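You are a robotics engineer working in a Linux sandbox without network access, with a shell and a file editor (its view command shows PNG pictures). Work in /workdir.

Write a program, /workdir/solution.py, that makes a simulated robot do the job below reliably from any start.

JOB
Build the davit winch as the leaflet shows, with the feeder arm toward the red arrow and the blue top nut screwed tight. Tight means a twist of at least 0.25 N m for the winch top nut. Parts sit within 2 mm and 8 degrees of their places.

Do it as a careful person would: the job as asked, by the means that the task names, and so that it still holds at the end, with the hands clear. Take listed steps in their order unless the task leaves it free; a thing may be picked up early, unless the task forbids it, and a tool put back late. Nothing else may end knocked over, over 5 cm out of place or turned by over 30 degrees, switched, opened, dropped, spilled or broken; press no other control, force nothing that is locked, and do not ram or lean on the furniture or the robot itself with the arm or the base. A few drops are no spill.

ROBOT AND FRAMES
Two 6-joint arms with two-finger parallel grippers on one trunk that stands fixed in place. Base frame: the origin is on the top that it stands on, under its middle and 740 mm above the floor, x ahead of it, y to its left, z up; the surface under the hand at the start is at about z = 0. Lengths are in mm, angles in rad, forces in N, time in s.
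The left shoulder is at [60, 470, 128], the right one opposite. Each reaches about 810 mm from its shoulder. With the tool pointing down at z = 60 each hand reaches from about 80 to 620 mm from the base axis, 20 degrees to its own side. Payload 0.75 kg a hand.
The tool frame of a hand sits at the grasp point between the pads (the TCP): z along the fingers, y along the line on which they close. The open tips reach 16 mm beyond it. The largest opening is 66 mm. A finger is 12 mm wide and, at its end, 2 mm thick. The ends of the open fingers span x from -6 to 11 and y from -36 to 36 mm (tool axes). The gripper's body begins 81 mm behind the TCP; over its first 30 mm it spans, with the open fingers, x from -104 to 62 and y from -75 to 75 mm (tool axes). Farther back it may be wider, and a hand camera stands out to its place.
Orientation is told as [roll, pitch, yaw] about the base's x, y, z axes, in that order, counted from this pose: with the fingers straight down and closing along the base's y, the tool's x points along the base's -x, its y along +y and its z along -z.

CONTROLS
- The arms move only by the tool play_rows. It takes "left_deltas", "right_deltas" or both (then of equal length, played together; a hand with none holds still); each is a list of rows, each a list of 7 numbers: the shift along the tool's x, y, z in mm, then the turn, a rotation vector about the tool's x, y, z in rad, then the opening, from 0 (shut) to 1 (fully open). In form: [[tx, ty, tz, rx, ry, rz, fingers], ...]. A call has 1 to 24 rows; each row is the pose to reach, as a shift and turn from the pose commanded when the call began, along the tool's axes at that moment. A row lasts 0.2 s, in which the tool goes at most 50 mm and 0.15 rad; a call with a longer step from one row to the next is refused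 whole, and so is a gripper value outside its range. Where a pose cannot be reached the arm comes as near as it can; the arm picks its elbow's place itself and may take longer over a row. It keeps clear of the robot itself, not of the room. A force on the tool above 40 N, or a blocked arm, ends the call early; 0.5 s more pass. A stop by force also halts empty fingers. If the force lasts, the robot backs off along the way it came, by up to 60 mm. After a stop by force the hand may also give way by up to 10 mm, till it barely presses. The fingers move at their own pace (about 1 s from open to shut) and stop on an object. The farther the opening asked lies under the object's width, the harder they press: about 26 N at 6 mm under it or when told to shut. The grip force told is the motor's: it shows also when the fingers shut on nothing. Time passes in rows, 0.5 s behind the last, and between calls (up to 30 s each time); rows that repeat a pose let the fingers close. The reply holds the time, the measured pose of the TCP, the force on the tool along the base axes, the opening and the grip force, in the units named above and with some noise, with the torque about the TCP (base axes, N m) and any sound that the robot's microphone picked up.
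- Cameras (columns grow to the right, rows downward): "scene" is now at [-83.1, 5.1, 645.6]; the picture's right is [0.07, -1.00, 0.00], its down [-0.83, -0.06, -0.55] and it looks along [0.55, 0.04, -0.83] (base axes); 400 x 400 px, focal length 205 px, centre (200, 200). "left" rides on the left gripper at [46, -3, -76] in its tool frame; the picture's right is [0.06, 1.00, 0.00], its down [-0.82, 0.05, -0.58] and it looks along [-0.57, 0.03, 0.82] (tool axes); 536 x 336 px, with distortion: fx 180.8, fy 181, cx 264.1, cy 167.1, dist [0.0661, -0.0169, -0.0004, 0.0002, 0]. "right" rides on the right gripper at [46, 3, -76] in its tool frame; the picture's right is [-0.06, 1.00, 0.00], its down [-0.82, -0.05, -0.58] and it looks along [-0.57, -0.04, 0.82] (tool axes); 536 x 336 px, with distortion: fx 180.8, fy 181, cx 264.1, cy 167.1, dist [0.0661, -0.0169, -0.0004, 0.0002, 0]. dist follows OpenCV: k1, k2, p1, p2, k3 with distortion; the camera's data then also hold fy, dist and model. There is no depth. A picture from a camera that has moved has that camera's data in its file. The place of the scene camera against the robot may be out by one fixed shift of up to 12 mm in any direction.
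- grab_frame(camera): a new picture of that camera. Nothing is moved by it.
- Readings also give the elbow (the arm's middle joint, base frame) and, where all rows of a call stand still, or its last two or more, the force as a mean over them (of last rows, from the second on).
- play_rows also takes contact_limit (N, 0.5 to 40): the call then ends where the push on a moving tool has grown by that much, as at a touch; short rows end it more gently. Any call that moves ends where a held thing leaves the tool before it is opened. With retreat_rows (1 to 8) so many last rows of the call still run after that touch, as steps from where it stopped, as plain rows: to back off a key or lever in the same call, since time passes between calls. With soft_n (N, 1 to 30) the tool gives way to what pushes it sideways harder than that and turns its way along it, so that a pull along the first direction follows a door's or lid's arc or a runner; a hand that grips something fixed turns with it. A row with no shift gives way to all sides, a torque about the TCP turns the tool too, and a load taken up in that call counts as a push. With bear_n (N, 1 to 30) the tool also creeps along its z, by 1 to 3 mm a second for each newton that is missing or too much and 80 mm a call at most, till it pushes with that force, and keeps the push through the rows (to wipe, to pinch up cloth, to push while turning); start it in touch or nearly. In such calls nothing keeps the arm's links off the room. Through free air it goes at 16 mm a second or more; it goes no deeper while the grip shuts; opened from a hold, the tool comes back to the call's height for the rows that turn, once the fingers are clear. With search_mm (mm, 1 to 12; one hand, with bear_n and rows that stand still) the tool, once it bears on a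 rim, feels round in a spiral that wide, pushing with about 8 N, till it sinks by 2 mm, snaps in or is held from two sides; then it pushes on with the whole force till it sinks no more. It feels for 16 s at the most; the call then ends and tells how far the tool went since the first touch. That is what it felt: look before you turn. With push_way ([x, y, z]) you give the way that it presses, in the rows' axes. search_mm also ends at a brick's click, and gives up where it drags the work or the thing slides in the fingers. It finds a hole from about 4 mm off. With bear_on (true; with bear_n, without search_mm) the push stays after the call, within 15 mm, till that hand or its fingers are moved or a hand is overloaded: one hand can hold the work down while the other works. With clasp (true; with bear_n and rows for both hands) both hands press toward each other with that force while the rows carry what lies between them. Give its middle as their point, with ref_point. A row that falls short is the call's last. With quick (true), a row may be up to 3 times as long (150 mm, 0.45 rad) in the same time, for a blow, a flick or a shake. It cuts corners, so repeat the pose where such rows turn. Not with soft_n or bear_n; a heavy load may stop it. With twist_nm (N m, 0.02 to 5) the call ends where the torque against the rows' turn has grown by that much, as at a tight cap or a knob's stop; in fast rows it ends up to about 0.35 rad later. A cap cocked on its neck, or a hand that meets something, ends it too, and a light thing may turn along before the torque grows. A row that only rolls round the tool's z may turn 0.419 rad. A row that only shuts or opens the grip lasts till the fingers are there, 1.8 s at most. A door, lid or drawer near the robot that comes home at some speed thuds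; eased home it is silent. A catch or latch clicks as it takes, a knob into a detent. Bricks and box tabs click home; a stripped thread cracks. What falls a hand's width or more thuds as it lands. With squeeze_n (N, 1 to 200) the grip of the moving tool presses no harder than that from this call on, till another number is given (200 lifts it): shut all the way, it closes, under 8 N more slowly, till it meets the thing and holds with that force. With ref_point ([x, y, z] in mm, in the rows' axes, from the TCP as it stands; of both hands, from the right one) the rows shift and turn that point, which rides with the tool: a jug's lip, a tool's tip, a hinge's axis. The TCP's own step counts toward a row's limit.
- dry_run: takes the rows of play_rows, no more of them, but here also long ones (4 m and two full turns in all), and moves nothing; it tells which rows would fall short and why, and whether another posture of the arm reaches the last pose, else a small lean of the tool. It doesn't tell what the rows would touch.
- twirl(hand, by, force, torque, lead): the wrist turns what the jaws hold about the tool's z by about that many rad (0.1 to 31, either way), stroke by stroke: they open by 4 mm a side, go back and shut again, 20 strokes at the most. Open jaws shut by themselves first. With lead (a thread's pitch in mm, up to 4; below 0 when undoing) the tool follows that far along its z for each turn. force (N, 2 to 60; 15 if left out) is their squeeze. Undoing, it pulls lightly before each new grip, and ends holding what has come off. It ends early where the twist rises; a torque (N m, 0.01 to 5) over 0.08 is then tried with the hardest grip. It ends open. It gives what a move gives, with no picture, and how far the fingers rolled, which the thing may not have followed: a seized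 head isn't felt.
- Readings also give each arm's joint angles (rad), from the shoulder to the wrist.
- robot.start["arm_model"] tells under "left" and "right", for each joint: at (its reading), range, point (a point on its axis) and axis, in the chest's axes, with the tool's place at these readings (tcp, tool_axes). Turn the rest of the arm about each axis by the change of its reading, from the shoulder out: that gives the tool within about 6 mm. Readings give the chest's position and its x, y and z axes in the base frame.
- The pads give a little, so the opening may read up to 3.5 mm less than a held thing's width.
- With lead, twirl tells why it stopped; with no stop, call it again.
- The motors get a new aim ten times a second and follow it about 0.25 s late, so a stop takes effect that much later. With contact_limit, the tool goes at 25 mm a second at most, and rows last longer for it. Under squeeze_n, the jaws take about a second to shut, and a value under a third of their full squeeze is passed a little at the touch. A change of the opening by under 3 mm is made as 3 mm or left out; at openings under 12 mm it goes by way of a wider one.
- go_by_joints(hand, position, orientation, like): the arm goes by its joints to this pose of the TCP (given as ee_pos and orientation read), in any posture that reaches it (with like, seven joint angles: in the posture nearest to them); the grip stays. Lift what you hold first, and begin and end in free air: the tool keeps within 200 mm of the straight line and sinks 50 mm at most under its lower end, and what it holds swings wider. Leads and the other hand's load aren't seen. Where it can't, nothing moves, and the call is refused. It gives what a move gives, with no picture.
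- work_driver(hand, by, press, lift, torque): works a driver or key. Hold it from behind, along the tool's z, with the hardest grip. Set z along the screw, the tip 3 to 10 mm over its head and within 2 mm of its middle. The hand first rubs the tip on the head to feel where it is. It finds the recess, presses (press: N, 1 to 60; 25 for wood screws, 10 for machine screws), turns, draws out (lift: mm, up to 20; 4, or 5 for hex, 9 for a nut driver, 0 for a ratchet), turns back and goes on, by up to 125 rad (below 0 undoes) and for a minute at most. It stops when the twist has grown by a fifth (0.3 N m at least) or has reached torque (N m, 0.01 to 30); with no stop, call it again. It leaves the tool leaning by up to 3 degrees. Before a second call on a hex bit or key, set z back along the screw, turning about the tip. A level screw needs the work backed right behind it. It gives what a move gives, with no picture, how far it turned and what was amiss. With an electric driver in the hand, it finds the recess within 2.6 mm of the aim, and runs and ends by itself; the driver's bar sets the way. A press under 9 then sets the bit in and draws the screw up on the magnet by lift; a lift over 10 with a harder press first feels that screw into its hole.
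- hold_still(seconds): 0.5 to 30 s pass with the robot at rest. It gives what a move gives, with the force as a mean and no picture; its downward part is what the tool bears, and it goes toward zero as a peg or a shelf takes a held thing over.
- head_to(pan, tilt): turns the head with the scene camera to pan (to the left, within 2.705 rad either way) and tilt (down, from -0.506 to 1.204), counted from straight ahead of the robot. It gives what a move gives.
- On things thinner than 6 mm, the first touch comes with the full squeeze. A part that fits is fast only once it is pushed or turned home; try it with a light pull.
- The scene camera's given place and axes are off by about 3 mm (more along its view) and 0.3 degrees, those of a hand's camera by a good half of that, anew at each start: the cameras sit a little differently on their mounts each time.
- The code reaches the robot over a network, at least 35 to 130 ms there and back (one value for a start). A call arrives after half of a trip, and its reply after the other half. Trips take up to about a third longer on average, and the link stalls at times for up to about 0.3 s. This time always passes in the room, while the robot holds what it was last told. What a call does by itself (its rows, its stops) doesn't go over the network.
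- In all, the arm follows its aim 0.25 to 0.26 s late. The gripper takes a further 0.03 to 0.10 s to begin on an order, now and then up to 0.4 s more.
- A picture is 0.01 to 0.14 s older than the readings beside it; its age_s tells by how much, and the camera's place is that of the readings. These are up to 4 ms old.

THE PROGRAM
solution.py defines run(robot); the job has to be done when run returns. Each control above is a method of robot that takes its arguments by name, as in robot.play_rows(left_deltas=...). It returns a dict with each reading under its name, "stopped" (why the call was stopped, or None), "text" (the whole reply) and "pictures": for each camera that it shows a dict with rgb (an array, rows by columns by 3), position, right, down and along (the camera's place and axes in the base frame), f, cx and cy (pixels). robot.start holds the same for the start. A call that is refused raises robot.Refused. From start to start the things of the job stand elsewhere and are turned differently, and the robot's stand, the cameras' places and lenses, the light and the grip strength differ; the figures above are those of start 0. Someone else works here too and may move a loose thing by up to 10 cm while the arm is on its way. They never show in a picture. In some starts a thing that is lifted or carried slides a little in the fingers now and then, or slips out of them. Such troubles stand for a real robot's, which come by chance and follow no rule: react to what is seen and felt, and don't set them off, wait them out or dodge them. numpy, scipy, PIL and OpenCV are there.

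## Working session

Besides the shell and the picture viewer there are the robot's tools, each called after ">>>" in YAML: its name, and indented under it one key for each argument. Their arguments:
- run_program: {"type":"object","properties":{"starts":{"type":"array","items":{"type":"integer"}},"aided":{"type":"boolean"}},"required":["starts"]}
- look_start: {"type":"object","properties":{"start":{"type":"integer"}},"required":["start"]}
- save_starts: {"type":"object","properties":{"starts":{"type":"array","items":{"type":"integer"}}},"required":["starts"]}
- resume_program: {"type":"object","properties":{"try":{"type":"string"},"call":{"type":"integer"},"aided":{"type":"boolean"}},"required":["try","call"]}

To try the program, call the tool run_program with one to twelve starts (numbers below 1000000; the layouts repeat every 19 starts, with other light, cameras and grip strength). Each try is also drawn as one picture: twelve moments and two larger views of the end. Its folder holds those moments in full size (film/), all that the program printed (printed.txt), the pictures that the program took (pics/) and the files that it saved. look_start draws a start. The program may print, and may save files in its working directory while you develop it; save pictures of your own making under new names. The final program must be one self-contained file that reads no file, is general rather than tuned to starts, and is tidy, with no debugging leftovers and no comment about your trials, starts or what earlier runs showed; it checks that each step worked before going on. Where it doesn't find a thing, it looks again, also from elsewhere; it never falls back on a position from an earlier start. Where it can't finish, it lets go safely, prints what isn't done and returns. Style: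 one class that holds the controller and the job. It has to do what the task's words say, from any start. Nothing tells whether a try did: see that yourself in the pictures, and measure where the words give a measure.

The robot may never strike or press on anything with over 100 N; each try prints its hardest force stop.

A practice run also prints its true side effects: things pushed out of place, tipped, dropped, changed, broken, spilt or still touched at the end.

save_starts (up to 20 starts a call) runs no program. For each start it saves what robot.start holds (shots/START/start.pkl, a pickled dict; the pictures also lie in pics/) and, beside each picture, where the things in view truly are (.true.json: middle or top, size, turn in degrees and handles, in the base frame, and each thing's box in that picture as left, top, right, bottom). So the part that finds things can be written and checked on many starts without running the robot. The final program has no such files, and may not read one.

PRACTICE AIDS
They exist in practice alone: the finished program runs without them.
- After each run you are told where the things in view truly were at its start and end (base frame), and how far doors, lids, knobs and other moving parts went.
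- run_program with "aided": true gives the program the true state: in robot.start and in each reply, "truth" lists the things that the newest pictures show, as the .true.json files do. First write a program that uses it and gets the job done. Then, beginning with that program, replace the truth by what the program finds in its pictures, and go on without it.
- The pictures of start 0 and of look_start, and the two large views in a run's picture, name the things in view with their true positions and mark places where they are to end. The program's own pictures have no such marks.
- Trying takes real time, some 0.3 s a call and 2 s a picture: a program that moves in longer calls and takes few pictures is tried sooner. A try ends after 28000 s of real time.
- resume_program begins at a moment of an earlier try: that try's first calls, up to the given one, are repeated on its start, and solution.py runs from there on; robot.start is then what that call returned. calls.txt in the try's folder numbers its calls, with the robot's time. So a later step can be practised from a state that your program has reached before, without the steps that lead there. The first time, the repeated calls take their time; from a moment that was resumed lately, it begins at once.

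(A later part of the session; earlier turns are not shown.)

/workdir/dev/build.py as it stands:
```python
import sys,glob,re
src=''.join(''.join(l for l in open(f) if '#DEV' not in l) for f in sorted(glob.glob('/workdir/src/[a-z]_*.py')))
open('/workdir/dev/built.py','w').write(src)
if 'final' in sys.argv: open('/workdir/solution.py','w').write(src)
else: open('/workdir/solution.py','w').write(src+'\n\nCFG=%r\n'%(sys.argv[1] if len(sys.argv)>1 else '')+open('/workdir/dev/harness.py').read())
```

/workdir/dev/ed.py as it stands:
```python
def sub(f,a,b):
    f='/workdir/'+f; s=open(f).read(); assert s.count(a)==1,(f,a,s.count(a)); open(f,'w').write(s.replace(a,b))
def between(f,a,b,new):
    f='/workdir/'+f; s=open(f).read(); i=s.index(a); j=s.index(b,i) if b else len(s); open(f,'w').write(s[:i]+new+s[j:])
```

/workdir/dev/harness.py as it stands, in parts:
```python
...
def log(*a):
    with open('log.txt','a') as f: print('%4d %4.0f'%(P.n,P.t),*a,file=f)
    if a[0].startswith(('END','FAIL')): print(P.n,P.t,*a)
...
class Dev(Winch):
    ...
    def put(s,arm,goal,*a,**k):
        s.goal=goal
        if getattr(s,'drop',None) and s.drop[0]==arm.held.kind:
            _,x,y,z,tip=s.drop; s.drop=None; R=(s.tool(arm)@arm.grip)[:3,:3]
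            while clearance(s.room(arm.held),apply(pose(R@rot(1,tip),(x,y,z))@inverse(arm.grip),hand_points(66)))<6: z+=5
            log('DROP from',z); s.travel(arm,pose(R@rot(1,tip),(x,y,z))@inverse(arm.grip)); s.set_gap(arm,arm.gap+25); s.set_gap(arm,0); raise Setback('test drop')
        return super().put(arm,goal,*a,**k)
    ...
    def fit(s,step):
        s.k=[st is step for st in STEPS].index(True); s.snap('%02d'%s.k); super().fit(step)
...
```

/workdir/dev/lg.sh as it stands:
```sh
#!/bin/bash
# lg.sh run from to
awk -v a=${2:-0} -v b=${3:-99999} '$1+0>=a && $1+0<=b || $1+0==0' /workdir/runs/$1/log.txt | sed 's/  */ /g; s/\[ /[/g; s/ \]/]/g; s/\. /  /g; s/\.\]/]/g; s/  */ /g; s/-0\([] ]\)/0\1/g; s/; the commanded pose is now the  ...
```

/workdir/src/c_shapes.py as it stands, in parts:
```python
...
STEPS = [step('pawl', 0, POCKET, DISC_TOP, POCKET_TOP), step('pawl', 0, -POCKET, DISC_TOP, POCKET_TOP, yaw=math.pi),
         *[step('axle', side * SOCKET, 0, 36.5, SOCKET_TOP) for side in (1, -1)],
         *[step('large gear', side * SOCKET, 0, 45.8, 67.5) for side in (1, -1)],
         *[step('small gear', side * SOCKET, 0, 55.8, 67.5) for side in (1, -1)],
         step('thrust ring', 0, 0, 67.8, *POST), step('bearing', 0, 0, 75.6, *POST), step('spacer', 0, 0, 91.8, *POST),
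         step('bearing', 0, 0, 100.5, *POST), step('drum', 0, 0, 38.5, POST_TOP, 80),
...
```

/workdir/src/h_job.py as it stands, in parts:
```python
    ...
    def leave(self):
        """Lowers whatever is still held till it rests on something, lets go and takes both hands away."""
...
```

View /tmp/m1.png

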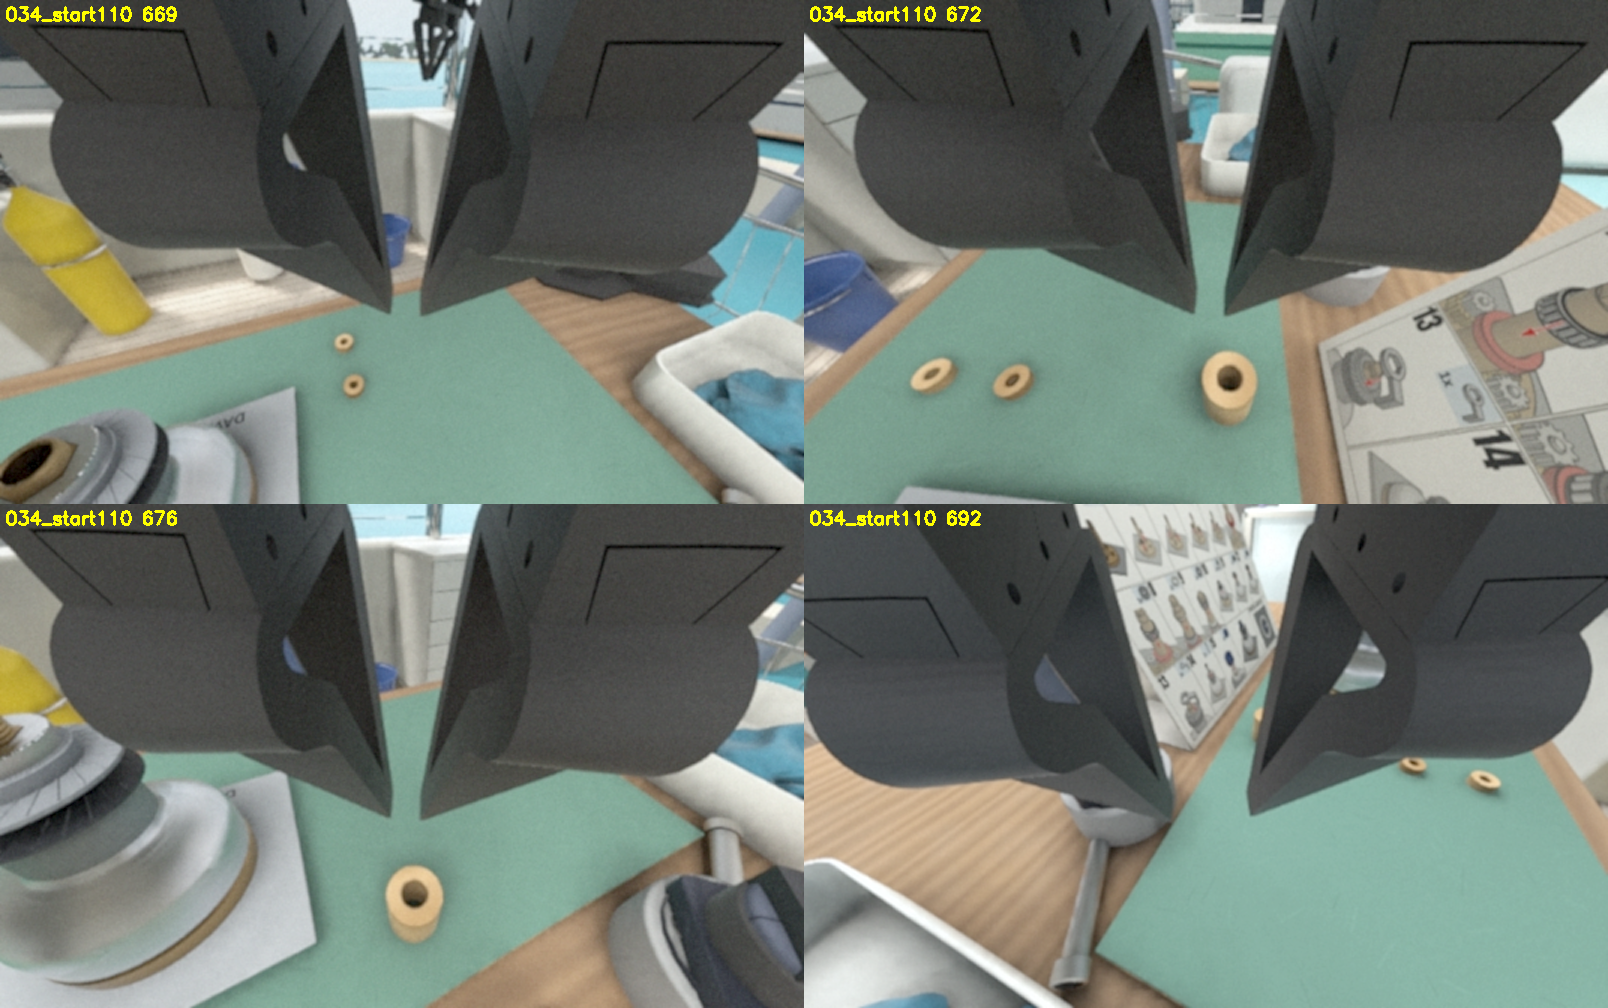

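```bash
cd /workdir/dev; grep "SNAP 00" ../runs/030_start104/log.txt; python3 - <<'E'
from ed import *
sub('dev/harness.py',"_,x,y,z,tip=s.drop; s.drop=None;","_,x,y,z,tip=s.drop; s.drop=(getattr(s,'drops',None) or [None]).pop(0);")
E
cat > c3.py <<'E'
w.drop=('axle',395,-45,12,0.0)
try:
    w.fit(STEPS[2])
    w.drop=('spindle',60,-110,12,0.0); w.drops=[('spindle',130,-260,14,0.3)]
    w.fit(STEPS[16])
except Setback as e: log('FAIL',e)
w.leave()
E
python3 build.py "draw=0,resume='030_start104/st/00.pkl',code='c3.py',calls=330"
```

```text
  33   98 SNAP 00
```

```bash
cd /workdir; ls; ls runs | tail -8; cat dev/c3.py; wc -l src/*
```

```text
dev
pics
runs
shots
solution.py
src
src_019
src_020
src_021
src_030
start0
030_start108
030_start109
030_start110
030_start111
031_start110
032_start109
033_start110
034_start110
w.drop=('axle',395,-45,12,0.0)
try:
    w.fit(STEPS[2])
    w.drop=('spindle',60,-110,12,0.0); w.drops=[('spindle',130,-260,14,0.3)]
    w.fit(STEPS[16])
except Setback as e: log('FAIL',e)
w.leave()
  146 src/a_geometry.py
  172 src/b_vision.py
  213 src/c_shapes.py
  301 src/d_find.py
  228 src/e_plan.py
  180 src/f_motion.py
  280 src/g_look.py
  394 src/h_job.py
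 1914 total
```

>>> resume_program:
  try: "030_start104"
  call: 33

```text
start 104: the program ran to its end; ended at 187 s after 74 calls; force stops 0; side effects: none; picture: runs/035_start104/film.png
truly, at the start (base frame, mm): gear axle middle [339.0, -120.0, 25.0], turned 45.0 degrees; large winch gear middle [297.0, -163.0, 14.0], turned 45.0 degrees; small winch gear middle [251.0, -209.0, 14.0], turned 45.0 degrees; winch pawl middle [209.0, -251.0, 19.0], turned 45.0 degrees; gear axle middle [297.0, -78.0, 25.0], turned 45.0 degrees; large winch gear middle [255.0, -120.0, 14.0], turned 45.0 degrees; small winch gear middle [209.0, -166.0, 14.0], turned 45.0 degrees; thrust ring middle [233.0, -28.0, 13.0], turned 45.0 degrees; roller bearing middle [177.0, -85.0, 17.0], turned 45.0 degrees; bearing spacer middle [124.0, -138.0, 14.0], turned 45.0 degrees; roller bearing middle [124.0, -32.0, 17.0], turned 45.0 degrees; winch drum middle [453.0, 240.0, 49.0], turned 45.0 degrees; black tailing jaw middle [544.0, 106.0, 16.0], turned 45.0 degrees; grey tailing jaw middle [619.0, 180.0, 16.0], turned 45.0 degrees; line feeder arm middle [590.0, 300.0, 30.0], turned 45.0 degrees; winch spindle middle [182.0, 30.0, 58.0], turned 45.0 degrees
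truly, at the end (base frame, mm): large winch gear middle [297.0, -163.0, 14.0], turned 45.0 degrees; small winch gear middle [251.0, -209.0, 14.0], turned 45.0 degrees; gear axle middle [383.0, 100.0, 53.0], turned 59.0 degrees; large winch gear middle [255.0, -120.0, 14.0], turned 45.0 degrees; small winch gear middle [209.0, -166.0, 14.0], turned 45.0 degrees; thrust ring middle [233.0, -28.0, 13.0], turned 45.0 degrees; roller bearing middle [177.0, -85.0, 17.0], turned 45.0 degrees; bearing spacer middle [124.0, -138.0, 14.0], turned 45.0 degrees; roller bearing middle [124.0, -32.0, 17.0], turned 45.0 degrees; winch drum middle [453.0, 240.0, 49.0], turned 45.0 degrees; black tailing jaw middle [544.0, 106.0, 16.0], turned 45.0 degrees; grey tailing jaw middle [619.0, 180.0, 16.0], turned 45.0 degrees; line feeder arm middle [590.0, 300.0, 30.0], turned 45.0 degrees; winch spindle middle [182.0, 31.0, 58.0], turned 46.0 degrees; winch top nut middle [679.0, 240.0, 16.0], turned 45.0 degrees; winch leaflet middle [160.0, 233.0, 133.0], turned 46.0 degrees
axle: test drop
spindle: no free way
103 173.3 FAIL no free way
107 187.2 END wall 242
```

```bash
cd /workdir; dev/lg.sh 035_start104 | tail -70 | cut -c1-200; cat src/e_plan.py
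```

```text
 51 120 watch ['0.94/15', '1.00/15'] dgrip [0 0 0] [0 0 0] off [-0.3 0.2 21.7] [-0.6 -0.4 -0.1] | ped none 1.00
 51 120 lower 28.3 -> 30.7 [-0.3 0.2] [-0.6 -0.4 -0.1] F [7 -18 -1]
 53 121 watch ['0.88/14', '0.88/14'] dgrip [0 0 0] [0 0 0] off [-0.3 -0.8 17.6] [-1.1 -0.6 -0.2] | ped none 0.93
 53 121 lower 23.8 -> 26.6 [-0.3 -0.8] [-1.1 -0.6 -0.2] F [7 -16 -2]
 55 123 watch ['0.88/14', '0.82/14'] dgrip [0 0 0] [0 0 0] off [-0.7 0.5 10.9] [-1.4 -0.7 -0.2] | ped none 0.93
 55 123 lower 20.3 -> 19.9 [-0.7 0.5] [-1.4 -0.7 -0.2] F [8 -16 -2]
 57 124 watch ['0.62/10'] dgrip [0 0 0] [0 0 0] off [-0.5 0.2 9.1] [-2.1 -0.9 -0.3] | ped none 1.00
 57 124 lower 13.3 -> 18.1 [-0.5 0.2] [-2.1 -0.9 -0.3] F [6 -13 2]
 58 128  {'bear_n': 5,  'search_mm': 3} |  3 (left hand): it sank and bears again, or is held from two sides | 
 59 129 regain left [0 0.1 -0.1] 
 60 129 watch ['0.17/1', '0.71/5'] dgrip [0 0 0] [0 0 0] off [1.1 -2.2 1.1] [-4 -1.8 -0.2] | ped none 0.85
 60 129 FELT [1.1 -1.3 -8.2] level 10.1 F [-0.8, 0.5, 7.8]
 62 131 watch ['0.17/1', '0.57/4'] dgrip [0 0 0] [0 0 0] off [0.9 -1.9 1] [-0.9 -0.3 0.1] | ped none 0.85
 62 131 lower 7.0 -> 10.0 [0.9 -1.9] [-0.9 -0.3 0.1] F [-5 10 0]
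 64 133 gap 14.3 -> 14.8 0.0
 65 135 straight z 65.6 miss [-0.3 0.1 -1.1] [0.2 0.1 0.2] F [0.6, -1.0, -7.1]
 65 135 RECOVERED False
 65 135 PLAN axle left cost 1.2 link 37 tilt 28.0 yaw -70.0 -74.5 from [306 -69] to [389 109 36] 1.8s
 66 138 travel left [305 -67 98] miss [0.2 0.3 -0.6]
 67 138 part 0.68/57 odd 0.4 at [305.3 -69.3] 0.0 moved [-0.3 -0.1] arm [0 0 -0.1] | ped none 1.00
 68 140 straight z 65.6 miss [0.1 0.7 -1.5] [-0.1 0 0] F [-0.5, 1.6, 3.2]
 68 140 nudge z 54.0 miss [0.1 0.7 -1.5] [-0.1 0 0]
 69 140 part 0.74/62 odd 1.1 at [305.3 -69.5] 0.0 moved [0.1 -0.2] arm [-0.1 -0.1 0.5] | ped none 1.00
 70 142 nudge z 33.0 miss [-0.9 1.6 -0.3] [-0.1 0.2 -0.1]
 71 142 part 0.81/68 odd 0.8 at [305.4 -69.6] 0.0 moved [0.1 -0.1] arm [-0.2 0.1 -0.3] | ped none 1.00
 72 143 nudge z 29.0 miss [-0.5 1.3 -1.4] [0 0.2 -0.1]
 73 143 part 0.80/65 odd 0.6 at [305.4 -69.7] 0.0 moved [0 -0.1] arm [0 0.1 0] | ped none 0.91
 74 145 gap 0 -> 6.5 29.0
 75 146 straight z 82.0 miss [0.7 -0.3 -0.5] [-0.1 -0.2 0.2] F [0.5, -0.5, -7.2]
 76 146 watch ['0.85/17', '0.80/16', '1.00/20'] dgrip [0 0 0] [0 0 0] off [-67.6 -184.9 14.6] [-0.2 0 4.7] | ped none 1.00
 77 150 travel left [388 112 101] miss [0.8 0.7 -0.2]
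 78 150 watch ['0.85/17', '0.85/17'] dgrip [0 0 0] [0 0 0] off [0.9 0.1 32.5] [-0.1 0 -0.2] | ped 0.84/151 odd 1.7 d [-0.4 0.2 -1]
 80 152 watch ['0.75/15', '0.70/14'] dgrip [0 0 0] [0 0 0] off [-0.4 0.9 18.5] [-0.1 0 -0.2] | ped 0.84/135 odd 1.0 d [0 -0.1 -0.3]
 80 152 lower 55.2 -> 55.0 [-0.4 0.9] [-0.1 0 -0.2] F [0 -1 5]
 82 153 watch ['0.80/16', '0.80/16'] dgrip [0 0 0] [0 0 0] off [0.3 0.5 14.1] [0 0.2 -0.1] | ped 0.85/129 odd 0.7 d [-0.1 0.1 -0.1]
 82 153 lower 50.7 -> 50.6 [0.3 0.5] [0 0.2 -0.1] F [1 0 4]
 84 154 watch ['0.75/15', '0.81/17'] dgrip [0 0 0] [0 0 0] off [0.9 -0.1 11.6] [-0.1 0 -0.2] | ped 0.82/119 odd 0.6 d [-0.1 0 0.1]
 84 154 lower 47.2 -> 48.1 [0.9 -0.1] [-0.1 0 -0.2] F [2 -1 4]
 86 156 watch ['0.42/5', '0.58/7'] dgrip [0 0 0] [0 0 0] off [0 -0.9 4] [0.2 0.6 -0.2] | ped 0.87/101 odd 0.9 d [0 -0.1 -0.2]
 86 156 lower 40.2 -> 40.5 [0 -0.9] [0.2 0.6 -0.2] F [-4 3 1]
 88 157 watch ['0.50/3'] dgrip [0 0 0] [0 0 0] off [0.5 -1.3 -1.2] [-0.2 0.1 -0.2] | ped 0.80/82 odd 0.9 d [-0.1 -0.1 -0.2]
 88 157 lower 34.5 -> 35.3 [0.5 -1.3] [-0.2 0.1 -0.2] F [3 -2 9]
 90 159 gap 14.0 -> 13.5 0.1
 91 161 straight z 90.8 miss [1.1 0.4 1.1] [0.1 -0.3 0.1] F [3.0, -1.9, -5.9]
 92 161 SEEN axle 0.79/19 [0 0 -0.7] ped 0.84/134 odd 0.5 d [0 0.1 -0.2]
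 92 161 SNAP 16
 92 161 PLAN spindle left cost 3.5 link 64 tilt 20.0 yaw -70.0 -54.5 from [188 38] to [363 83 76] 0.5s
 93 164 travel left [188 39 163] miss [-0.4 0.2 1.1]
 94 164 part 0.84/132 odd 0.5 at [188.3 37.9] -0.0 moved [0.2 -0.2] arm [0 0 0] | ped 0.90/171 odd 1.2 d [-0.9 -0.6 0.1]
 95 166 straight z 131.4 miss [-0.4 0.9 -1] [0.1 0 -0.3] F [0.2, -2.3, 3.5]
 95 166 nudge z 119.6 miss [-0.4 0.9 -1] [0.1 0 -0.3]
 96 166 part 0.89/147 odd 0.8 at [188.1 38] -0.0 moved [-0.2 0.1] arm [0.1 0 0] | ped 0.90/149 odd 0.8 d [-0.4 0.1 -0.1]
 97 168 nudge z 106.1 miss [-0.7 1.2 -0.6] [0.1 0 -0.4]
 98 168 part 0.86/144 odd 0.8 at [188 38.1] -0.0 moved [-0.1 0.1] arm [0.1 0 0] | ped 0.91/137 odd 0.7 d [-0.1 -0.1 -0.1]
 99 169 nudge z 102.1 miss [-0.4 1.2 -1.6] [0.4 0.3 -0.1]
 100 169 part 0.89/150 odd 0.5 at [187.9 38.1] -0.0 moved [0 0] arm [0 0 0] | ped 0.89/129 odd 0.4 d [0.1 -0.1 0]
 101 171 gap 0 -> 20.8 28.7
 102 173 straight z 230.7 miss [-0.8 0 -3.4] [0.6 0.2 -0.1] F [0.2, -1.4, -8.8]
 103 173 watch ['0.76/63', '0.76/63', '0.73/61'] dgrip [0 0 0] [0 0 0] off [-181.7 3.9 49.3] [0.5 0.2 -15.6] | ped 0.81/211 odd 1.0 d [0 0.1 0.6]
 103 173 DROP from 547
 103 173 SETBACK spindle no free way
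 103 173 SNAP r0103
 103 173 DROP from 14
 103 173 FAIL no free way
 104 180  {'contact_limit': 15} | stopped: None | 
 104 180 straight z 112.2 miss [0.9 0.2 0.3] [0.1 -0.1 0.2] F [0.9, -1.7, 8.1]
 105 182 gap 30.8 -> 30.8 0.0
 106 183 straight z 142.5 miss [-1.4 0.5 -0.2] [0 0.1 -0.3] F [0.8, -1.3, -7.2]
 107 187 travel left [390 480 300] miss [-0.8 -0.8 0.7]
 107 187 END wall 242
from d_find import *  #DEV


# ---------------------------------------------------------------- room for the arms

MAST = (0, 10, 50, 0, 700)
HAND_BODY = np.vstack([block((-27, 0, 27), np.linspace(-75, 75, 11), (-77,)),
                       block((-27, 27), np.linspace(-75, 75, 11), (-100,)),
                       block((-104, -88, -72, -57), (-22, 0, 22), (-85, -130)),
                       block((-42, 45, 62), (-20, 0, 20), (-81, -110)), block((-35, 35), (-40, 0, 40), (-135, -170))])


def hand_points(gap):
    """Points on the surface of the gripper, in the tool's frame."""
    z = np.array([15.5, 8, 0, -10, -20, -30, -42, -55, -66])
    far, near = np.interp(-z, (-15.5, 55), (-3, -27)), np.interp(-z, (-15.5, 55), (8.5, 30))
    thick = np.interp(-z, (-15.5, 10, 40, 55), (2.5, 8.5, 23, 32))
    finger = np.vstack([np.c_[x, gap / 2 + y, z] for x in (far, (far + near) / 2, near) for y in (0 * z, thick)])
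    return np.vstack([finger, finger * (1, -1, 1), HAND_BODY])


def part_points(form):
    return np.vstack([rim(radius, z, (x, 0), 12)[:, :3] for x, radius, low, high in form.bulk for z in (low, high)])


def cylinders_of(bulk, place):
    """Rows of (x, y, radius, bottom, top) for a thing at this place."""
    z = place[2, 3]
    return [(*apply(place, (x, 0, 0))[:2], radius, z + low, z + high) for x, radius, low, high in bulk]


def holder_of(part):
    return cylinders_of([(0, *tier) for tier in part.holder], part.place)


def sunk_depth(holder):
    """How far a part has to be lifted to come free of its holder."""
    return max([max(high, 8) for _, _, high in holder] + [0])


def bulk_of(part):
    return cylinders_of(part.form.bulk, part.place) + holder_of(part)


def beyond(*gaps):
    gaps = np.stack(np.broadcast_arrays(*gaps), -1)
    return norm(np.maximum(gaps, 0)) + np.minimum(gaps.max(-1), 0)


def from_leaflet(leaflet, points):
    along, across, z = apply(inverse(leaflet), points).T
    off = np.c_[across - LEAFLET.ridge, z - LEAFLET.height]
    slopes = np.where(off[:, :1] < 0, LEAFLET.foot, -LEAFLET.foot) - LEAFLET.ridge
    slopes = np.c_[slopes, np.full(len(z), -LEAFLET.height)]
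    off -= np.clip((off * slopes).sum(1) / (slopes ** 2).sum(1), 0, 1)[:, None] * slopes
    return beyond(abs(along) - LEAFLET.length / 2, norm(off) * np.where(off[:, 1] > 0, 1, -1))


def clearance(room, points, floor=True):
    """How near these points come to anything in the room; low things may stand anywhere beside the mat."""
    low, high = points.min(0), points.max(0)
    things = room.cylinders
    reach = things[:, 2:3] + 40
    things = things[((things[:, :2] > low[:2] - reach) & (things[:, :2] < high[:2] + reach)).all(1)
                    & (things[:, 4] > low[2] - 40)]
    x, y, z = apply(inverse(room.pedestal), points).T
    least = min(40.0, beyond(abs(x) - 90, abs(y) - 85, z - PLATE_TOP).min(), low[2] - room.floor if floor else 40.0,
                from_leaflet(room.leaflet, points).min() - 8)
    inside = (room.mat.half + 26 - abs(apply(inverse(room.mat.place), points)[:, :2])).min(1)
    least = min(least, beyond(inside, points[:, 2] - BESIDE_MAT).min())
    if len(things):
        radial = np.hypot(points[:, :1] - things[:, 0], points[:, 1:2] - things[:, 1]) - things[:, 2]
        least = min(least, beyond(radial, points[:, 2:] - things[:, 4]).min())
    return least


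def from_mast(points):
    return (norm(points[:, :2] - MAST[:2]) - MAST[2]).min()


def link_clearance(room, arm, q):
    """How far the surfaces of upper arm and forearm stay from the leaflet and the mast."""
    _, points, axes = forward(arm, q)
    shoulder, elbow, wrist = points[1:4] + arm.errors[FOOT]
    corner = shoulder + arm.upper * math.cos(arm.bend) * (math.sin(q[1]) * heading(q[0]) + math.cos(q[1]) * UP)
    share = np.linspace(0.1, 1, 24)[:, None]
    points = np.vstack([a + share * (b - a) + side * width * axes[1] for side in (-1, 0, 1)
                        for a, b, width in ((shoulder, corner, 50), (elbow, wrist, 30))])
    return min(from_leaflet(room.leaflet, points).min(), from_mast(points)) - 24


def strain(room, arm, tool):
    """How awkward this pose is for the arm; infinite if it is out of range or the links have no room."""
    q = joints_for(arm, shifted(tool, -arm.errors[FOOT]))
    if q is None or not 0.3 < q[4] < 2.1 or abs(q[3]) > 1.9 or q[2] < 0.25:
        return math.inf
    if (q < arm.limits[:, 0] + 0.12).any() or (q > arm.limits[:, 1] - 0.12).any():
        return math.inf
    spare = link_clearance(room, arm, q)
    if spare < -16:
        return math.inf
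    return (8 * max(0.0, 1 - spare / 25) ** 2 + 30 * max(0.0, 0.85 - q[2]) ** 2 + 0.5 * q[3] ** 2 + 0.05 * q[5] ** 2
            + 8 * max(0.0, q[4] - 1.8) ** 2 + 8 * max(0.0, 0.7 - q[4]) ** 2)


def grasp_pose(form, place, hold, tilt):
    """The tool's pose with the pads across the part's axis and the lowest point of the fingers at their level."""
    R = tool_axes(hold.yaw, tilt)
    tcp = (hold.x, 0, 0) - R @ PADS
    tcp[2] = form.level - min((R @ (x, 0, 15.5))[2] for x in (-2, 8.3))
    return place @ pose(R, tcp)


def hold_cost(room, arm, tool, points, rise):
    """The cost of having the hand here and moving it up by rise.

    It grows as the arm is strained, the fingers are short of room, the camera can't see the ground, or much the
    same hold has failed before.
    """
    cost = strain(room, arm, tool)
    if cost < math.inf:
        cost = max(cost, strain(room, arm, shifted(tool, (rise + 25) * UP)))
    points = apply(tool, points)
    if cost == math.inf or apply(tool, HAND_BODY)[:, 2].min() < MAT + 8:
        return math.inf
    free = clearance(room, np.vstack([points + up * UP for up in (0, 12, 30)]), floor=False)
    if free < 1:
        return math.inf
    tilt = -math.asin(tool[2, 0])
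    cost += 6 * sum(norm(to_vector(inverse(hold) @ tool) * (1, 1, 1, 70, 70, 70)) < 20 for hold in room.failed_holds)
    return (cost + 6 * max(0.0, 1 - free / 8) ** 2 + 8 * max(0.0, 1 - from_mast(points) / 35) ** 2
            + 2 * (tilt - 0.2) ** 2 + 30 * max(0.0, tilt - 1.05 + points[:, 2].min() / 300))


def hold_costs(room, arms, form, place, rise, slack, holds=None):
    """The cost of each way to hold a part at this place, by arm, tilt and hold; the fingers are to open by slack."""
    costs = []
    for hold in holds or form.holds:
        points = np.vstack([hand_points(hold.width), hand_points(min(66, hold.width + slack))[:-len(HAND_BODY)]])
        costs.append([[hold_cost(room, arm, grasp_pose(form, place, hold, tilt), points, rise) for tilt in form.tilts]
                      for arm in arms])
    return np.moveaxis(costs, 0, -1)


def setting_down(form, costs, goal, gates):
    """The ways to end a leg at the goal, with the part turned as far as it looks the same.

    Their costs go by arm, tilt, hold and ending, their goals by hold and ending.
    """
    yaws = np.array([hold.yaw for hold in form.holds])
    turns = yaws - yaws[:, None]
    alike = abs(wrap(turns, form.period)) < 1e-6 if form.period else np.full(turns.shape, True)
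    return Record(costs=np.where(alike, costs[..., None, :], math.inf), gates=gates, rights=False,
                  goals=[[goal @ pose(rot(2, turn)) for turn in row] for row in turns])


def standing_up(room, arms, form, places, gates):
    """The ways to end a leg with a fallen part upright at one of these places, turned as it suits the hand."""
    goals = [place @ pose(rot(2, turn)) for place in places for turn in np.arange(0, TURN, TURN / 18)]
    costs = np.full((len(arms), len(form.tilts), len(form.holds), len(goals)), math.inf)
    for i, hold in enumerate(form.holds[:form.ends]):
        for j, goal in enumerate(goals):
            rise = max([goal[2, 3], *gates]) - goal[2, 3]
            costs[..., i, j] = hold_costs(room, arms, form, goal @ inverse(hold.stands), rise, 8, [hold])[..., 0]
    return Record(costs=costs, gates=gates, rights=True, goals=[goals] * len(form.holds))


def best_leg(form, arms, from_costs, endings):
    """The cheapest way to take a part at one place and to end in one of the given ways."""
    costs = from_costs[..., None] + endings.costs
    a, t, i, j = np.unravel_index(costs.argmin(), costs.shape)
    return Record(cost=costs[a, t, i, j], form=form, arm=arms[a], tilt=form.tilts[t], hold=form.holds[i],
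                  goal=endings.goals[i][j], gates=endings.gates, rights=endings.rights)


def vantages(room, arm, target, distance):
    """Poses of the tool from which its camera has the target well in view, the best first."""
    found, points = [], hand_points(66)
    natural = math.atan2(*(target - arm.shoulder)[1::-1])
    for swing, slope, _ in np.radians(block((-60, -40, -20, 0, 20, 40, 60), (40, 50, 60, 70, 80), (0,))):
        R = tool_axes(natural + swing, math.radians(82) - slope)
        eye = target + distance * (math.sin(slope) * UP - math.cos(slope) * heading(natural + swing))
        tool = pose(R, eye - R @ arm.mount[:3, 3])
        cost = strain(room, arm, tool) + 6 * (slope - 1.2) ** 2
        if cost < 6 and clearance(room, apply(tool, points)) > 19:
            found.append(Record(cost=cost, tool=tool))
    return sorted(found, key=lambda vantage: vantage.cost)


def route(room, arm, start, goal, points):
    """Joint angles along a free way between two poses of the tool, or None.

    If need be the tool rises at either end, and the waist or the wrist turns before or after the other joints.
    """
    def sweep(a, b):
        count = int(abs(b - a) @ (600, 600, 450, 150, 200, 80) / 25) + 1
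        return a + np.arange(1, count + 1)[:, None] / count * (b - a)

    def free(qs, margin):
        return all(clearance(room, apply(shifted(forward(arm, q)[0], arm.errors[FOOT]), points)) > margin
                   and link_clearance(room, arm, q) > spare for q in qs)

    def column(end):
        steps = [within_reach(arm, end)]
        margin = min(6.0, clearance(room, apply(end, points)) - 1.5)
        for rise in range(30, 301, 30):
            higher = within_reach(arm, shifted(end, rise * UP))
            if higher is None or not 0.2 < higher[4] < 2.15 or not free([higher], margin):
                break
            steps.append(higher)
        return steps

    ends = [within_reach(arm, end) for end in (start, goal)]
    if ends[0] is None or ends[1] is None:
        return None
    spare = min(10.0, *[link_clearance(room, arm, q) - 2 for q in ends])
    ups, downs = column(start), column(goal)
    pairs = sorted(np.ndindex(len(ups), len(downs)), key=lambda p: (sum(p), abs(p[0] - p[1])))
    joint = np.arange(6)
    direct, detours = [joint < 0], [joint == 0, joint != 0, joint == 5, joint != 5]
    for margin, ways in ((18, direct), (9, direct), (14, detours), (3, direct + detours)):
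        roomy = [[free([q], margin) for q in steps] for steps in (ups, downs)]
        for i, j, first in ((i, j, first) for i, j in pairs if roomy[0][i] and roomy[1][j] for first in ways):
            corner = np.where(first, downs[j], ups[i])
            across = np.vstack([sweep(ups[i], corner), sweep(corner, downs[j])])
            if free(across[::3], margin) and free(across, margin):
                return np.array(ups[:i + 1] + list(across) + downs[:j][::-1])
    return None
```

```bash
cd /workdir; cat src/h_job.py
```

```text
    # ------------------------------------------------------------ handling parts

    def plan(self, part, step):
        """The next leg of the part's way. It ends at the part's seat or, without gates, on the mat for another hold."""
        form, room, seat = part.form, self.room(part), self.pedestal @ step.seat
        here = hold_costs(room, self.arms, form, part.place, 20, 12)
        if not form.standing:
            there = hold_costs(room, self.arms, form, seat, step.gates[0] - seat[2, 3], 5)
            endings = setting_down(form, there, seat, step.gates)
        elif form.standing.holder:
            endings = standing_up(room, self.arms, form, [seat], step.gates)
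        else:
            endings = standing_up(room, self.arms, form, map(upright, self.free_spots(room, form)[:4]), ())
        best = best_leg(form, self.arms, here, endings)
        needs_holder = form.holder or part_points(form)[:, 2].min() < 0
        if best.cost > here.min() + endings.costs.min() + 6 and not needs_holder:
            turns = np.arange(0, TURN, TURN / (8 if form.standing else 4 if form.period > 1 else 1))
            for count, spot in enumerate(self.free_spots(room, form)):
                if count >= 8 and best.cost < math.inf:
                    break
                for turn in turns:
                    place = upright(spot, yaw_of(part.place) + turn)
                    between = hold_costs(room, self.arms, form, place, 20, 12)
                    leg = best_leg(form, self.arms, here, setting_down(form, between, place, ()))
                    leg.cost += best_leg(form, self.arms, between, endings).cost + 5
                    best = min(best, leg, key=lambda option: option.cost)
        best.part = part
        return best

    def free_spots(self, room, form):
        """Places on the mat, well apart, where such a part can be set down; those that suit both hands come first."""
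        cells = [cell for cell in self.mat_cells(25, 40) if norm(cell[:2] - MAST[:2]) > 190
                 and clearance(room, cell[None] + 3 * UP, floor=False) > min(39, form.radius + 20)]
        spots = []
        for cell in sorted(cells, key=lambda cell: sum((norm(cell - arm.shoulder) - 480) ** 2 for arm in self.arms)):
            if all(norm(cell - spot) > 60 for spot in spots):
                spots.append(cell)
        return spots

    def grasp(self, leg, rise):
        return shifted(grasp_pose(leg.form, leg.part.place, leg.hold, leg.tilt), rise * UP)

    def approach(self, leg):
        """Takes the hand over the part and finds it again. False if it has moved so that a new plan is needed."""
        arm, part, before = leg.arm, leg.part, leg.part.place
        self.use(arm)
        arm.opening = min(66.0, leg.hold.width + 14)
        self.travel(arm, self.grasp(leg, leg.form.height - leg.form.level + 40))
        view = self.look(arm)
        self.sight_pedestal(arm, view)
        if not self.spot_again(arm, view, part, 20):
            raise Setback('it is not where it was')
        change = to_vector(inverse(before) @ part.place)
        return norm(change[:3]) < 10 and abs(change[5]) < 0.35

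    def reach_for(self, leg):
        """Brings the open fingers down on either side of the part, looking at it on the way."""
        arm, part = leg.arm, leg.part
        rises, short = [leg.form.height - leg.form.level + 8, 4, 0], 0
        for count in range(14):
            rise = rises.pop(0)
            moved = self.nudge(arm, self.grasp(leg, rise), PADS)
            self.follow_part(arm, part)
            off = apply(self.tool(arm), PADS) - apply(self.grasp(leg, 0), PADS)
            x, y, z = off @ rot(2, yaw_of(part.place) + leg.hold.yaw)
            short = short + 1 if z > rise + 3.5 else 0
            if not moved or short > 2 or z > rise + 9:
                raise Setback('the fingers are blocked')
            if not rises:
                amiss = max(abs(x) / 1.8, abs(y) / 3, -z / 2.2) > 0.9 + 0.06 * count
                rises = [10, 4, 0] if amiss else [-0.3] if z > 0.7 + 0.3 * count else []
                if not rises:
                    return
        raise Setback('the fingers do not get to it')

    def pick(self, leg):
        arm, part = leg.arm, leg.part
        self.reach_for(leg)
        # The closing fingers centre the part between them and turn it till it lies flush.
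        tool = self.tool(arm)
        x, y, _ = tool[:3, 1] @ part.place[:3, :3]
        arm.grip = inverse(tool) @ part.place @ pose(rot(2, math.atan2(-x, y) - leg.hold.yaw))
        arm.grip[1, 3] = (inverse(self.grasp(leg, 0)) @ part.place)[1, 3]
        arm.taken, arm.illusion = arm.grip, np.eye(4)
        self.set_gap(arm, 0)
        if abs(arm.gap - leg.hold.width + 1.5) > 3.5:
            raise Setback('the fingers missed it')
        arm.held = part
        self.holders += holder_of(part)
        sunk, part.holder = sunk_depth(part.holder), []
        self.straight(arm, shifted(self.tool(arm), (3 * sunk + 15) * UP))
        self.watch(arm, anew=True)
        if leg.rights:
            self.regard_as(arm, leg.form.standing, leg.hold.stands)

    def regard_as(self, arm, form, frame):
        """From now on the held part counts as of this form, whose frame lies so in the former one's."""
        arm.held.form, arm.grip, arm.taken = form, arm.grip @ frame, arm.taken @ frame
        arm.illusion = inverse(frame) @ arm.illusion @ frame

    def carrying(self, arm, goal, level):
        """The tool's pose at which the held part is upright over its goal, with its bottom at this level."""
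        return shifted(goal, (level - goal[2, 3]) * UP) @ inverse(arm.grip)

    def level(self, arm):
        return (self.tool(arm) @ arm.grip)[2, 3]

    def astray(self, arm, goal):
        """How far the held part is from the upright line through its goal."""
        return norm((self.tool(arm) @ arm.grip - goal)[:2, 3])

    def lower(self, arm, goal, level, guided=True):
        """Brings the held part to this level over its goal, and looks at it."""
        body = apply(self.carrying(arm, goal, max(level, goal[2, 3])), HAND_BODY)
        if clearance(self.room(arm.held), body) < 1:
            raise Setback('it has slid so that the hand has no room')
        self.nudge(arm, self.carrying(arm, goal, level), arm.grip[:3, 3], not guided)
        self.watch(arm, guided)

    def feel(self, arm):
        """Lets the robot feel round for the way down."""
        self.play(arm, [arm.command] * 3, bear_n=5, push_way=list(map(float, -arm.command[2, :3])), search_mm=3)
        self.watch(arm, True)

    def sink(self, arm, goal, level):
        """Lowers a guided part by stages, so that a snag is noticed before the fingers slide. False if it sticks."""
        for aim in [*np.arange(self.level(arm) - 12, level + 6, -24), level]:
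            if self.level(arm) > aim + 4:
                self.lower(arm, goal, aim)
            if self.level(arm) > aim + 7:
                self.feel(arm)
            if self.level(arm) > aim + 7:
                return False
        return True

    def pass_gate(self, arm, goal, gate, guided):
        """Brings the held part past a level from which it is guided. False if it doesn't go in."""
        if guided and not self.sink(arm, goal, gate + 10):
            return False
        for above in (10, 5.5, 2):
            if self.level(arm) > gate + above + 1.5:
                self.lower(arm, goal, gate + above, guided)
        if self.level(arm) > gate - 2:
            if not guided and self.astray(arm, goal) > 4:
                return False
            self.lower(arm, goal, gate - 5)
        if self.level(arm) > gate - 2:
            self.feel(arm)
        return self.level(arm) < gate - 2

    def press_home(self, arm, goal, gates):
        """Lowers the held part onto its seat. False if it sticks, though it is felt round and turned to and fro."""
        seat = goal[2, 3]
        if not gates:
            self.lower(arm, goal, seat + 6, False)
        elif self.level(arm) > seat + 12 and not self.sink(arm, goal, seat + 6):
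            return False
        for beyond_seat in (2, 5):
            self.lower(arm, goal, seat - beyond_seat)
            if self.level(arm) < seat + 1:
                break
        if not gates:
            return self.level(arm) < seat + 8
        if self.level(arm) > seat + 2.5:
            self.feel(arm)
        for turn in (0.06, -0.06, 0.15, -0.15, 0.0):
            if seat + 2.2 < self.level(arm) < gates[-1] - 5:
                self.lower(arm, goal @ pose(rot(2, turn)), seat - 4)
        return self.level(arm) < seat + 2.5 and self.astray(arm, goal) < 5

    def put(self, arm, goal, gates):
        """Sets the held part down at its goal and lets go of it."""
        part, top = arm.held, max([goal[2, 3], *gates])
        self.travel(arm, self.carrying(arm, goal, top + 25))
        for attempt in range(5):
            # The picture may have misled or missed a slide: trust by turns the picture and the grip as it was taken.
            if attempt == 3:
                arm.grip, arm.illusion, arm.matched = arm.taken, np.eye(4), 0.0
            self.watch(arm, anew=attempt not in (0, 3))
            if all(self.pass_gate(arm, goal, gate, gate < top) for gate in gates) and self.press_home(arm, goal, gates):
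                self.relax(arm)
                self.set_gap(arm, arm.gap + (7.5 if gates else 14))
                arm.held, part.place = None, goal
                self.rise(arm, 25)
                return
            self.rise(arm, max(10, top + 25 - self.level(arm)))
        raise Setback('it does not go in')

    def put_back(self, leg):
        """Returns the held part to where it was taken from."""
        arm, part, holder = leg.arm, leg.part, leg.form.holder
        if self.astray(arm, self.pedestal) < 10 and self.level(arm) < POST_TOP + 15:
            self.rise(arm, POST_TOP + 25 - self.level(arm))
        if part.form is not leg.form:
            self.regard_as(arm, leg.form, inverse(leg.hold.stands))
        self.put(arm, part.place, [part.place[2, 3] + sunk_depth(holder)] if holder else [])
        part.holder = holder
        self.holders = [row for row in self.holders if row not in holder_of(part)]

    # ------------------------------------------------------------ the top nut

    def over_nut(self, yaw, level):
        """The tool's pose on the post's axis, with the fingertips 5 mm over this level."""
        return pose(tool_axes(yaw, 0), self.pedestal[:3, 3] + (level + 20.5) * UP)

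    def plan_strokes(self, level):
        """The arm that is to turn the nut, the hand's yaw at which a stroke begins, and a stroke's angle."""
        room, options = self.room(), []
        for arm in self.arms:
            natural = math.atan2(*(self.pedestal[:3, 3] - arm.shoulder)[1::-1])
            turns = np.linspace(2.2, -2.2, 23)
            tools = [self.over_nut(natural + turn, level) for turn in turns]
            free = [strain(room, arm, tool) < math.inf and clearance(room, apply(tool, HAND_BODY)) > 12
                    for tool in tools]
            cost = strain(room, arm, tools[11])
            options += [(cost - 2 * (turns[i] - turns[j]), arm, natural + turns[i], turns[i] - turns[j])
                        for i in range(23) for j in range(i + 4, 23) if all(free[i:j + 1])]
        if not options:
            raise Setback('no hand can turn it')
        return min(options, key=lambda option: option[0])[1:]

    def roll(self, arm, angle, down, pace, **options):
        """Turns the hand about its own axis while it goes down. False if the robot stopped it."""
        start, count = arm.command, math.ceil(abs(angle) / pace)
        poses = [start @ pose(rot(2, angle * share), down * share * UP) for share in np.arange(1, count + 1) / count]
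        size = int(2.9 / pace)
        return all(self.play(arm, poses[first:first + size], **options) for first in range(0, count, size))

    def twist(self, arm):
        """The torque against a clockwise turn of the hand."""
        return -arm.read[:3, 2] @ self.reply[arm.name + '_ft_torque']

    def pull_tight(self, arm, idle):
        """Turns on by small steps. True once the nut bears well over the twist that is asked."""
        twists = []
        for _ in range(12):
            self.play(arm, [arm.command @ pose(rot(2, 0.06))] * 3)
            twists.append(self.twist(arm) - idle)
            if twists[-1] > THREAD.tight + 0.09:
                return True
        return sorted(twists)[-2] > THREAD.tight + 0.03

    def tighten(self, nut):
        """Screws the nut down in strokes, and pulls it tight."""
        level, idle = nut.place[2, 3], 0.08
        arm, yaw, stroke = self.plan_strokes(level)
        self.use(arm)
        arm.opening = 2 * nut.form.radius + 14
        self.travel(arm, self.over_nut(yaw, level + 25))
        for count in range(int(45 / stroke)):
            for _ in range(4):
                self.sight_pedestal(arm, self.look(arm))
                goal = self.over_nut(yaw, level)
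                if norm((self.tool(arm) - goal)[:3, 3]) < 1.3:
                    break
                self.nudge(arm, goal, np.zeros(3))
            self.set_gap(arm, 0)
            if abs(arm.gap - 2 * nut.form.radius + 2.5) > 4:
                raise Setback('the fingers missed it')
            first = arm.q[5]
            ran = self.roll(arm, stroke, THREAD.pitch * stroke / TURN + (count == 0), 0.25, twist_nm=0.15)
            level = max(THREAD.end, level - THREAD.pitch * (arm.q[5] - first) / TURN)
            tight = not (ran and self.twist(arm) < 0.2) and self.pull_tight(arm, idle)
            self.set_gap(arm, 2 * nut.form.radius + 14)
            if tight:
                self.regain(arm)
                self.rise(arm, 25)
                nut.place = shifted(nut.place, (THREAD.end - nut.place[2, 3]) * UP)
                return
            self.roll(arm, first - arm.q[5], -2, 0.41)
        raise Setback('it does not get tight')

    # ------------------------------------------------------------ the job

    def prepare(self):
        self.find_bench()
        self.calibrate(self.arms[0], 4)
        self.calibrate(self.arms[1], 1)
        self.survey([step.kind for step in STEPS], strays=())

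    def look_again(self, around, lost):
        """Sets aside what is known of the lost part and of those near a point, and looks for them anew."""
        doubtful = [part for part in self.loose if part is lost or norm(part.place[:2, 3] - around[:2]) < 60]
        self.loose = [part for part in self.loose if not any(part is one for one in doubtful)]
        self.holders = [row for row in self.holders
                        if norm(row[:2] - around[:2]) > 25 or norm(row[:2] - lost.place[:2, 3]) > 5]
        self.survey([part.kind for part in doubtful], around)

    def let_go(self, arm):
        if arm.opening == 0:
            self.set_gap(arm, arm.gap + 10)
        arm.held = None
        self.rise(arm, 30)

    def recover(self, leg):
        """Gets the hand free after a setback and finds out where the part is. True if it has come to its seat."""
        arm, part = leg.arm, leg.part
        if self.holds(arm):
            try:
                self.put_back(leg)
                return False
            except Setback:
                if self.holds(arm):
                    raise
        around = (apply(self.tool(arm), PADS) if arm.held else part.place[:3, 3]) * (1, 1, 0)
        if not arm.held:
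            self.letdowns.append(Record(form=part.form, place=part.place))
            self.failed_holds.append(self.grasp(leg, 0))
        self.let_go(arm)
        if leg.gates and norm((around - leg.goal[:3, 3])[:2]) < 25 and self.is_seated(arm, part, leg.goal):
            return True
        self.look_again(around, part)
        return False

    def lying_about(self, kind):
        return [part for part in self.loose if part.kind == kind]

    def next_leg(self, step):
        """The best move for any loose part of the step's kind. Where there is none, such a part is sought anew."""
        legs = []
        for repeat in range(5):
            if legs:
                self.letdowns.append(Record(form=legs[0].form, place=legs[0].part.place))
                self.look_again(legs[0].part.place[:3, 3] * (1, 1, 0), legs[0].part)
            elif repeat:
                self.survey([step.kind], repeat=repeat)
            legs = [self.plan(part, step) for part in self.lying_about(step.kind)]
            if any(leg.cost < math.inf for leg in legs):
                return min(legs, key=lambda leg: leg.cost)
        raise Setback('no hold is found' if legs else 'it is not found')

    def fit(self, step):
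        """Brings one part to its seat, beginning anew after a setback."""
        for _ in range(12):
            leg = self.next_leg(step)
            try:
                if not self.approach(leg):
                    continue
                self.pick(leg)
                self.put(leg.arm, leg.goal, leg.gates)
                done = bool(leg.gates) and self.confirm(leg)
            except Setback as setback:
                print(f'{step.kind}: {setback}')
                done = self.recover(leg)
            if done:
                leg.part.place = leg.goal
                self.loose = [part for part in self.loose if part is not leg.part]
                self.fitted.append(leg.part)
                return
        raise Setback('it could not be fitted')

    def confirm(self, leg):
        """Whether the part, which was felt to go in, shows at its seat or at least lies nowhere else."""
        kind = leg.part.kind
        if self.is_seated(leg.arm, leg.part, leg.goal):
            return True
        count = len(self.lying_about(kind))
        self.look_again(leg.goal[:3, 3] * (1, 1, 0), leg.part)
        if len(self.lying_about(kind)) == count:
            return False
        print(f'{kind}: it went in and lies nowhere else, but the pictures do not confirm that it is seated')
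        return True

    def leave(self):
        """Lowers whatever is still held till it rests on something, lets go and takes both hands away."""
        for arm in self.arms:
            try:
                if self.holds(arm):
                    down = shifted(self.tool(arm), (MAT - self.level(arm)) * UP)
                    self.straight(arm, down, learn=False, contact_limit=15)
                if arm.opening == 0:
                    self.let_go(arm)
                if self.leaflet is not None:
                    self.park(arm)
            except Setback as setback:
                print(f'The {arm.name} hand could not be parked: {setback}')

    def build(self):
        undone = [f'fit the {step.kind}' for step in STEPS] + ['tighten the top nut']
        try:
            self.prepare()
            for step in STEPS:
                self.fit(step)
                undone.pop(0)
            self.tighten(self.fitted[-1])
            print('The winch is built and its top nut is tight.')
        except (Setback, self.robot.Refused) as setback:
            print(f'Stopped ({setback}). Not done: {", ".join(undone)}.')
        self.leave()


def run(robot):
    Winch(robot).build()
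```

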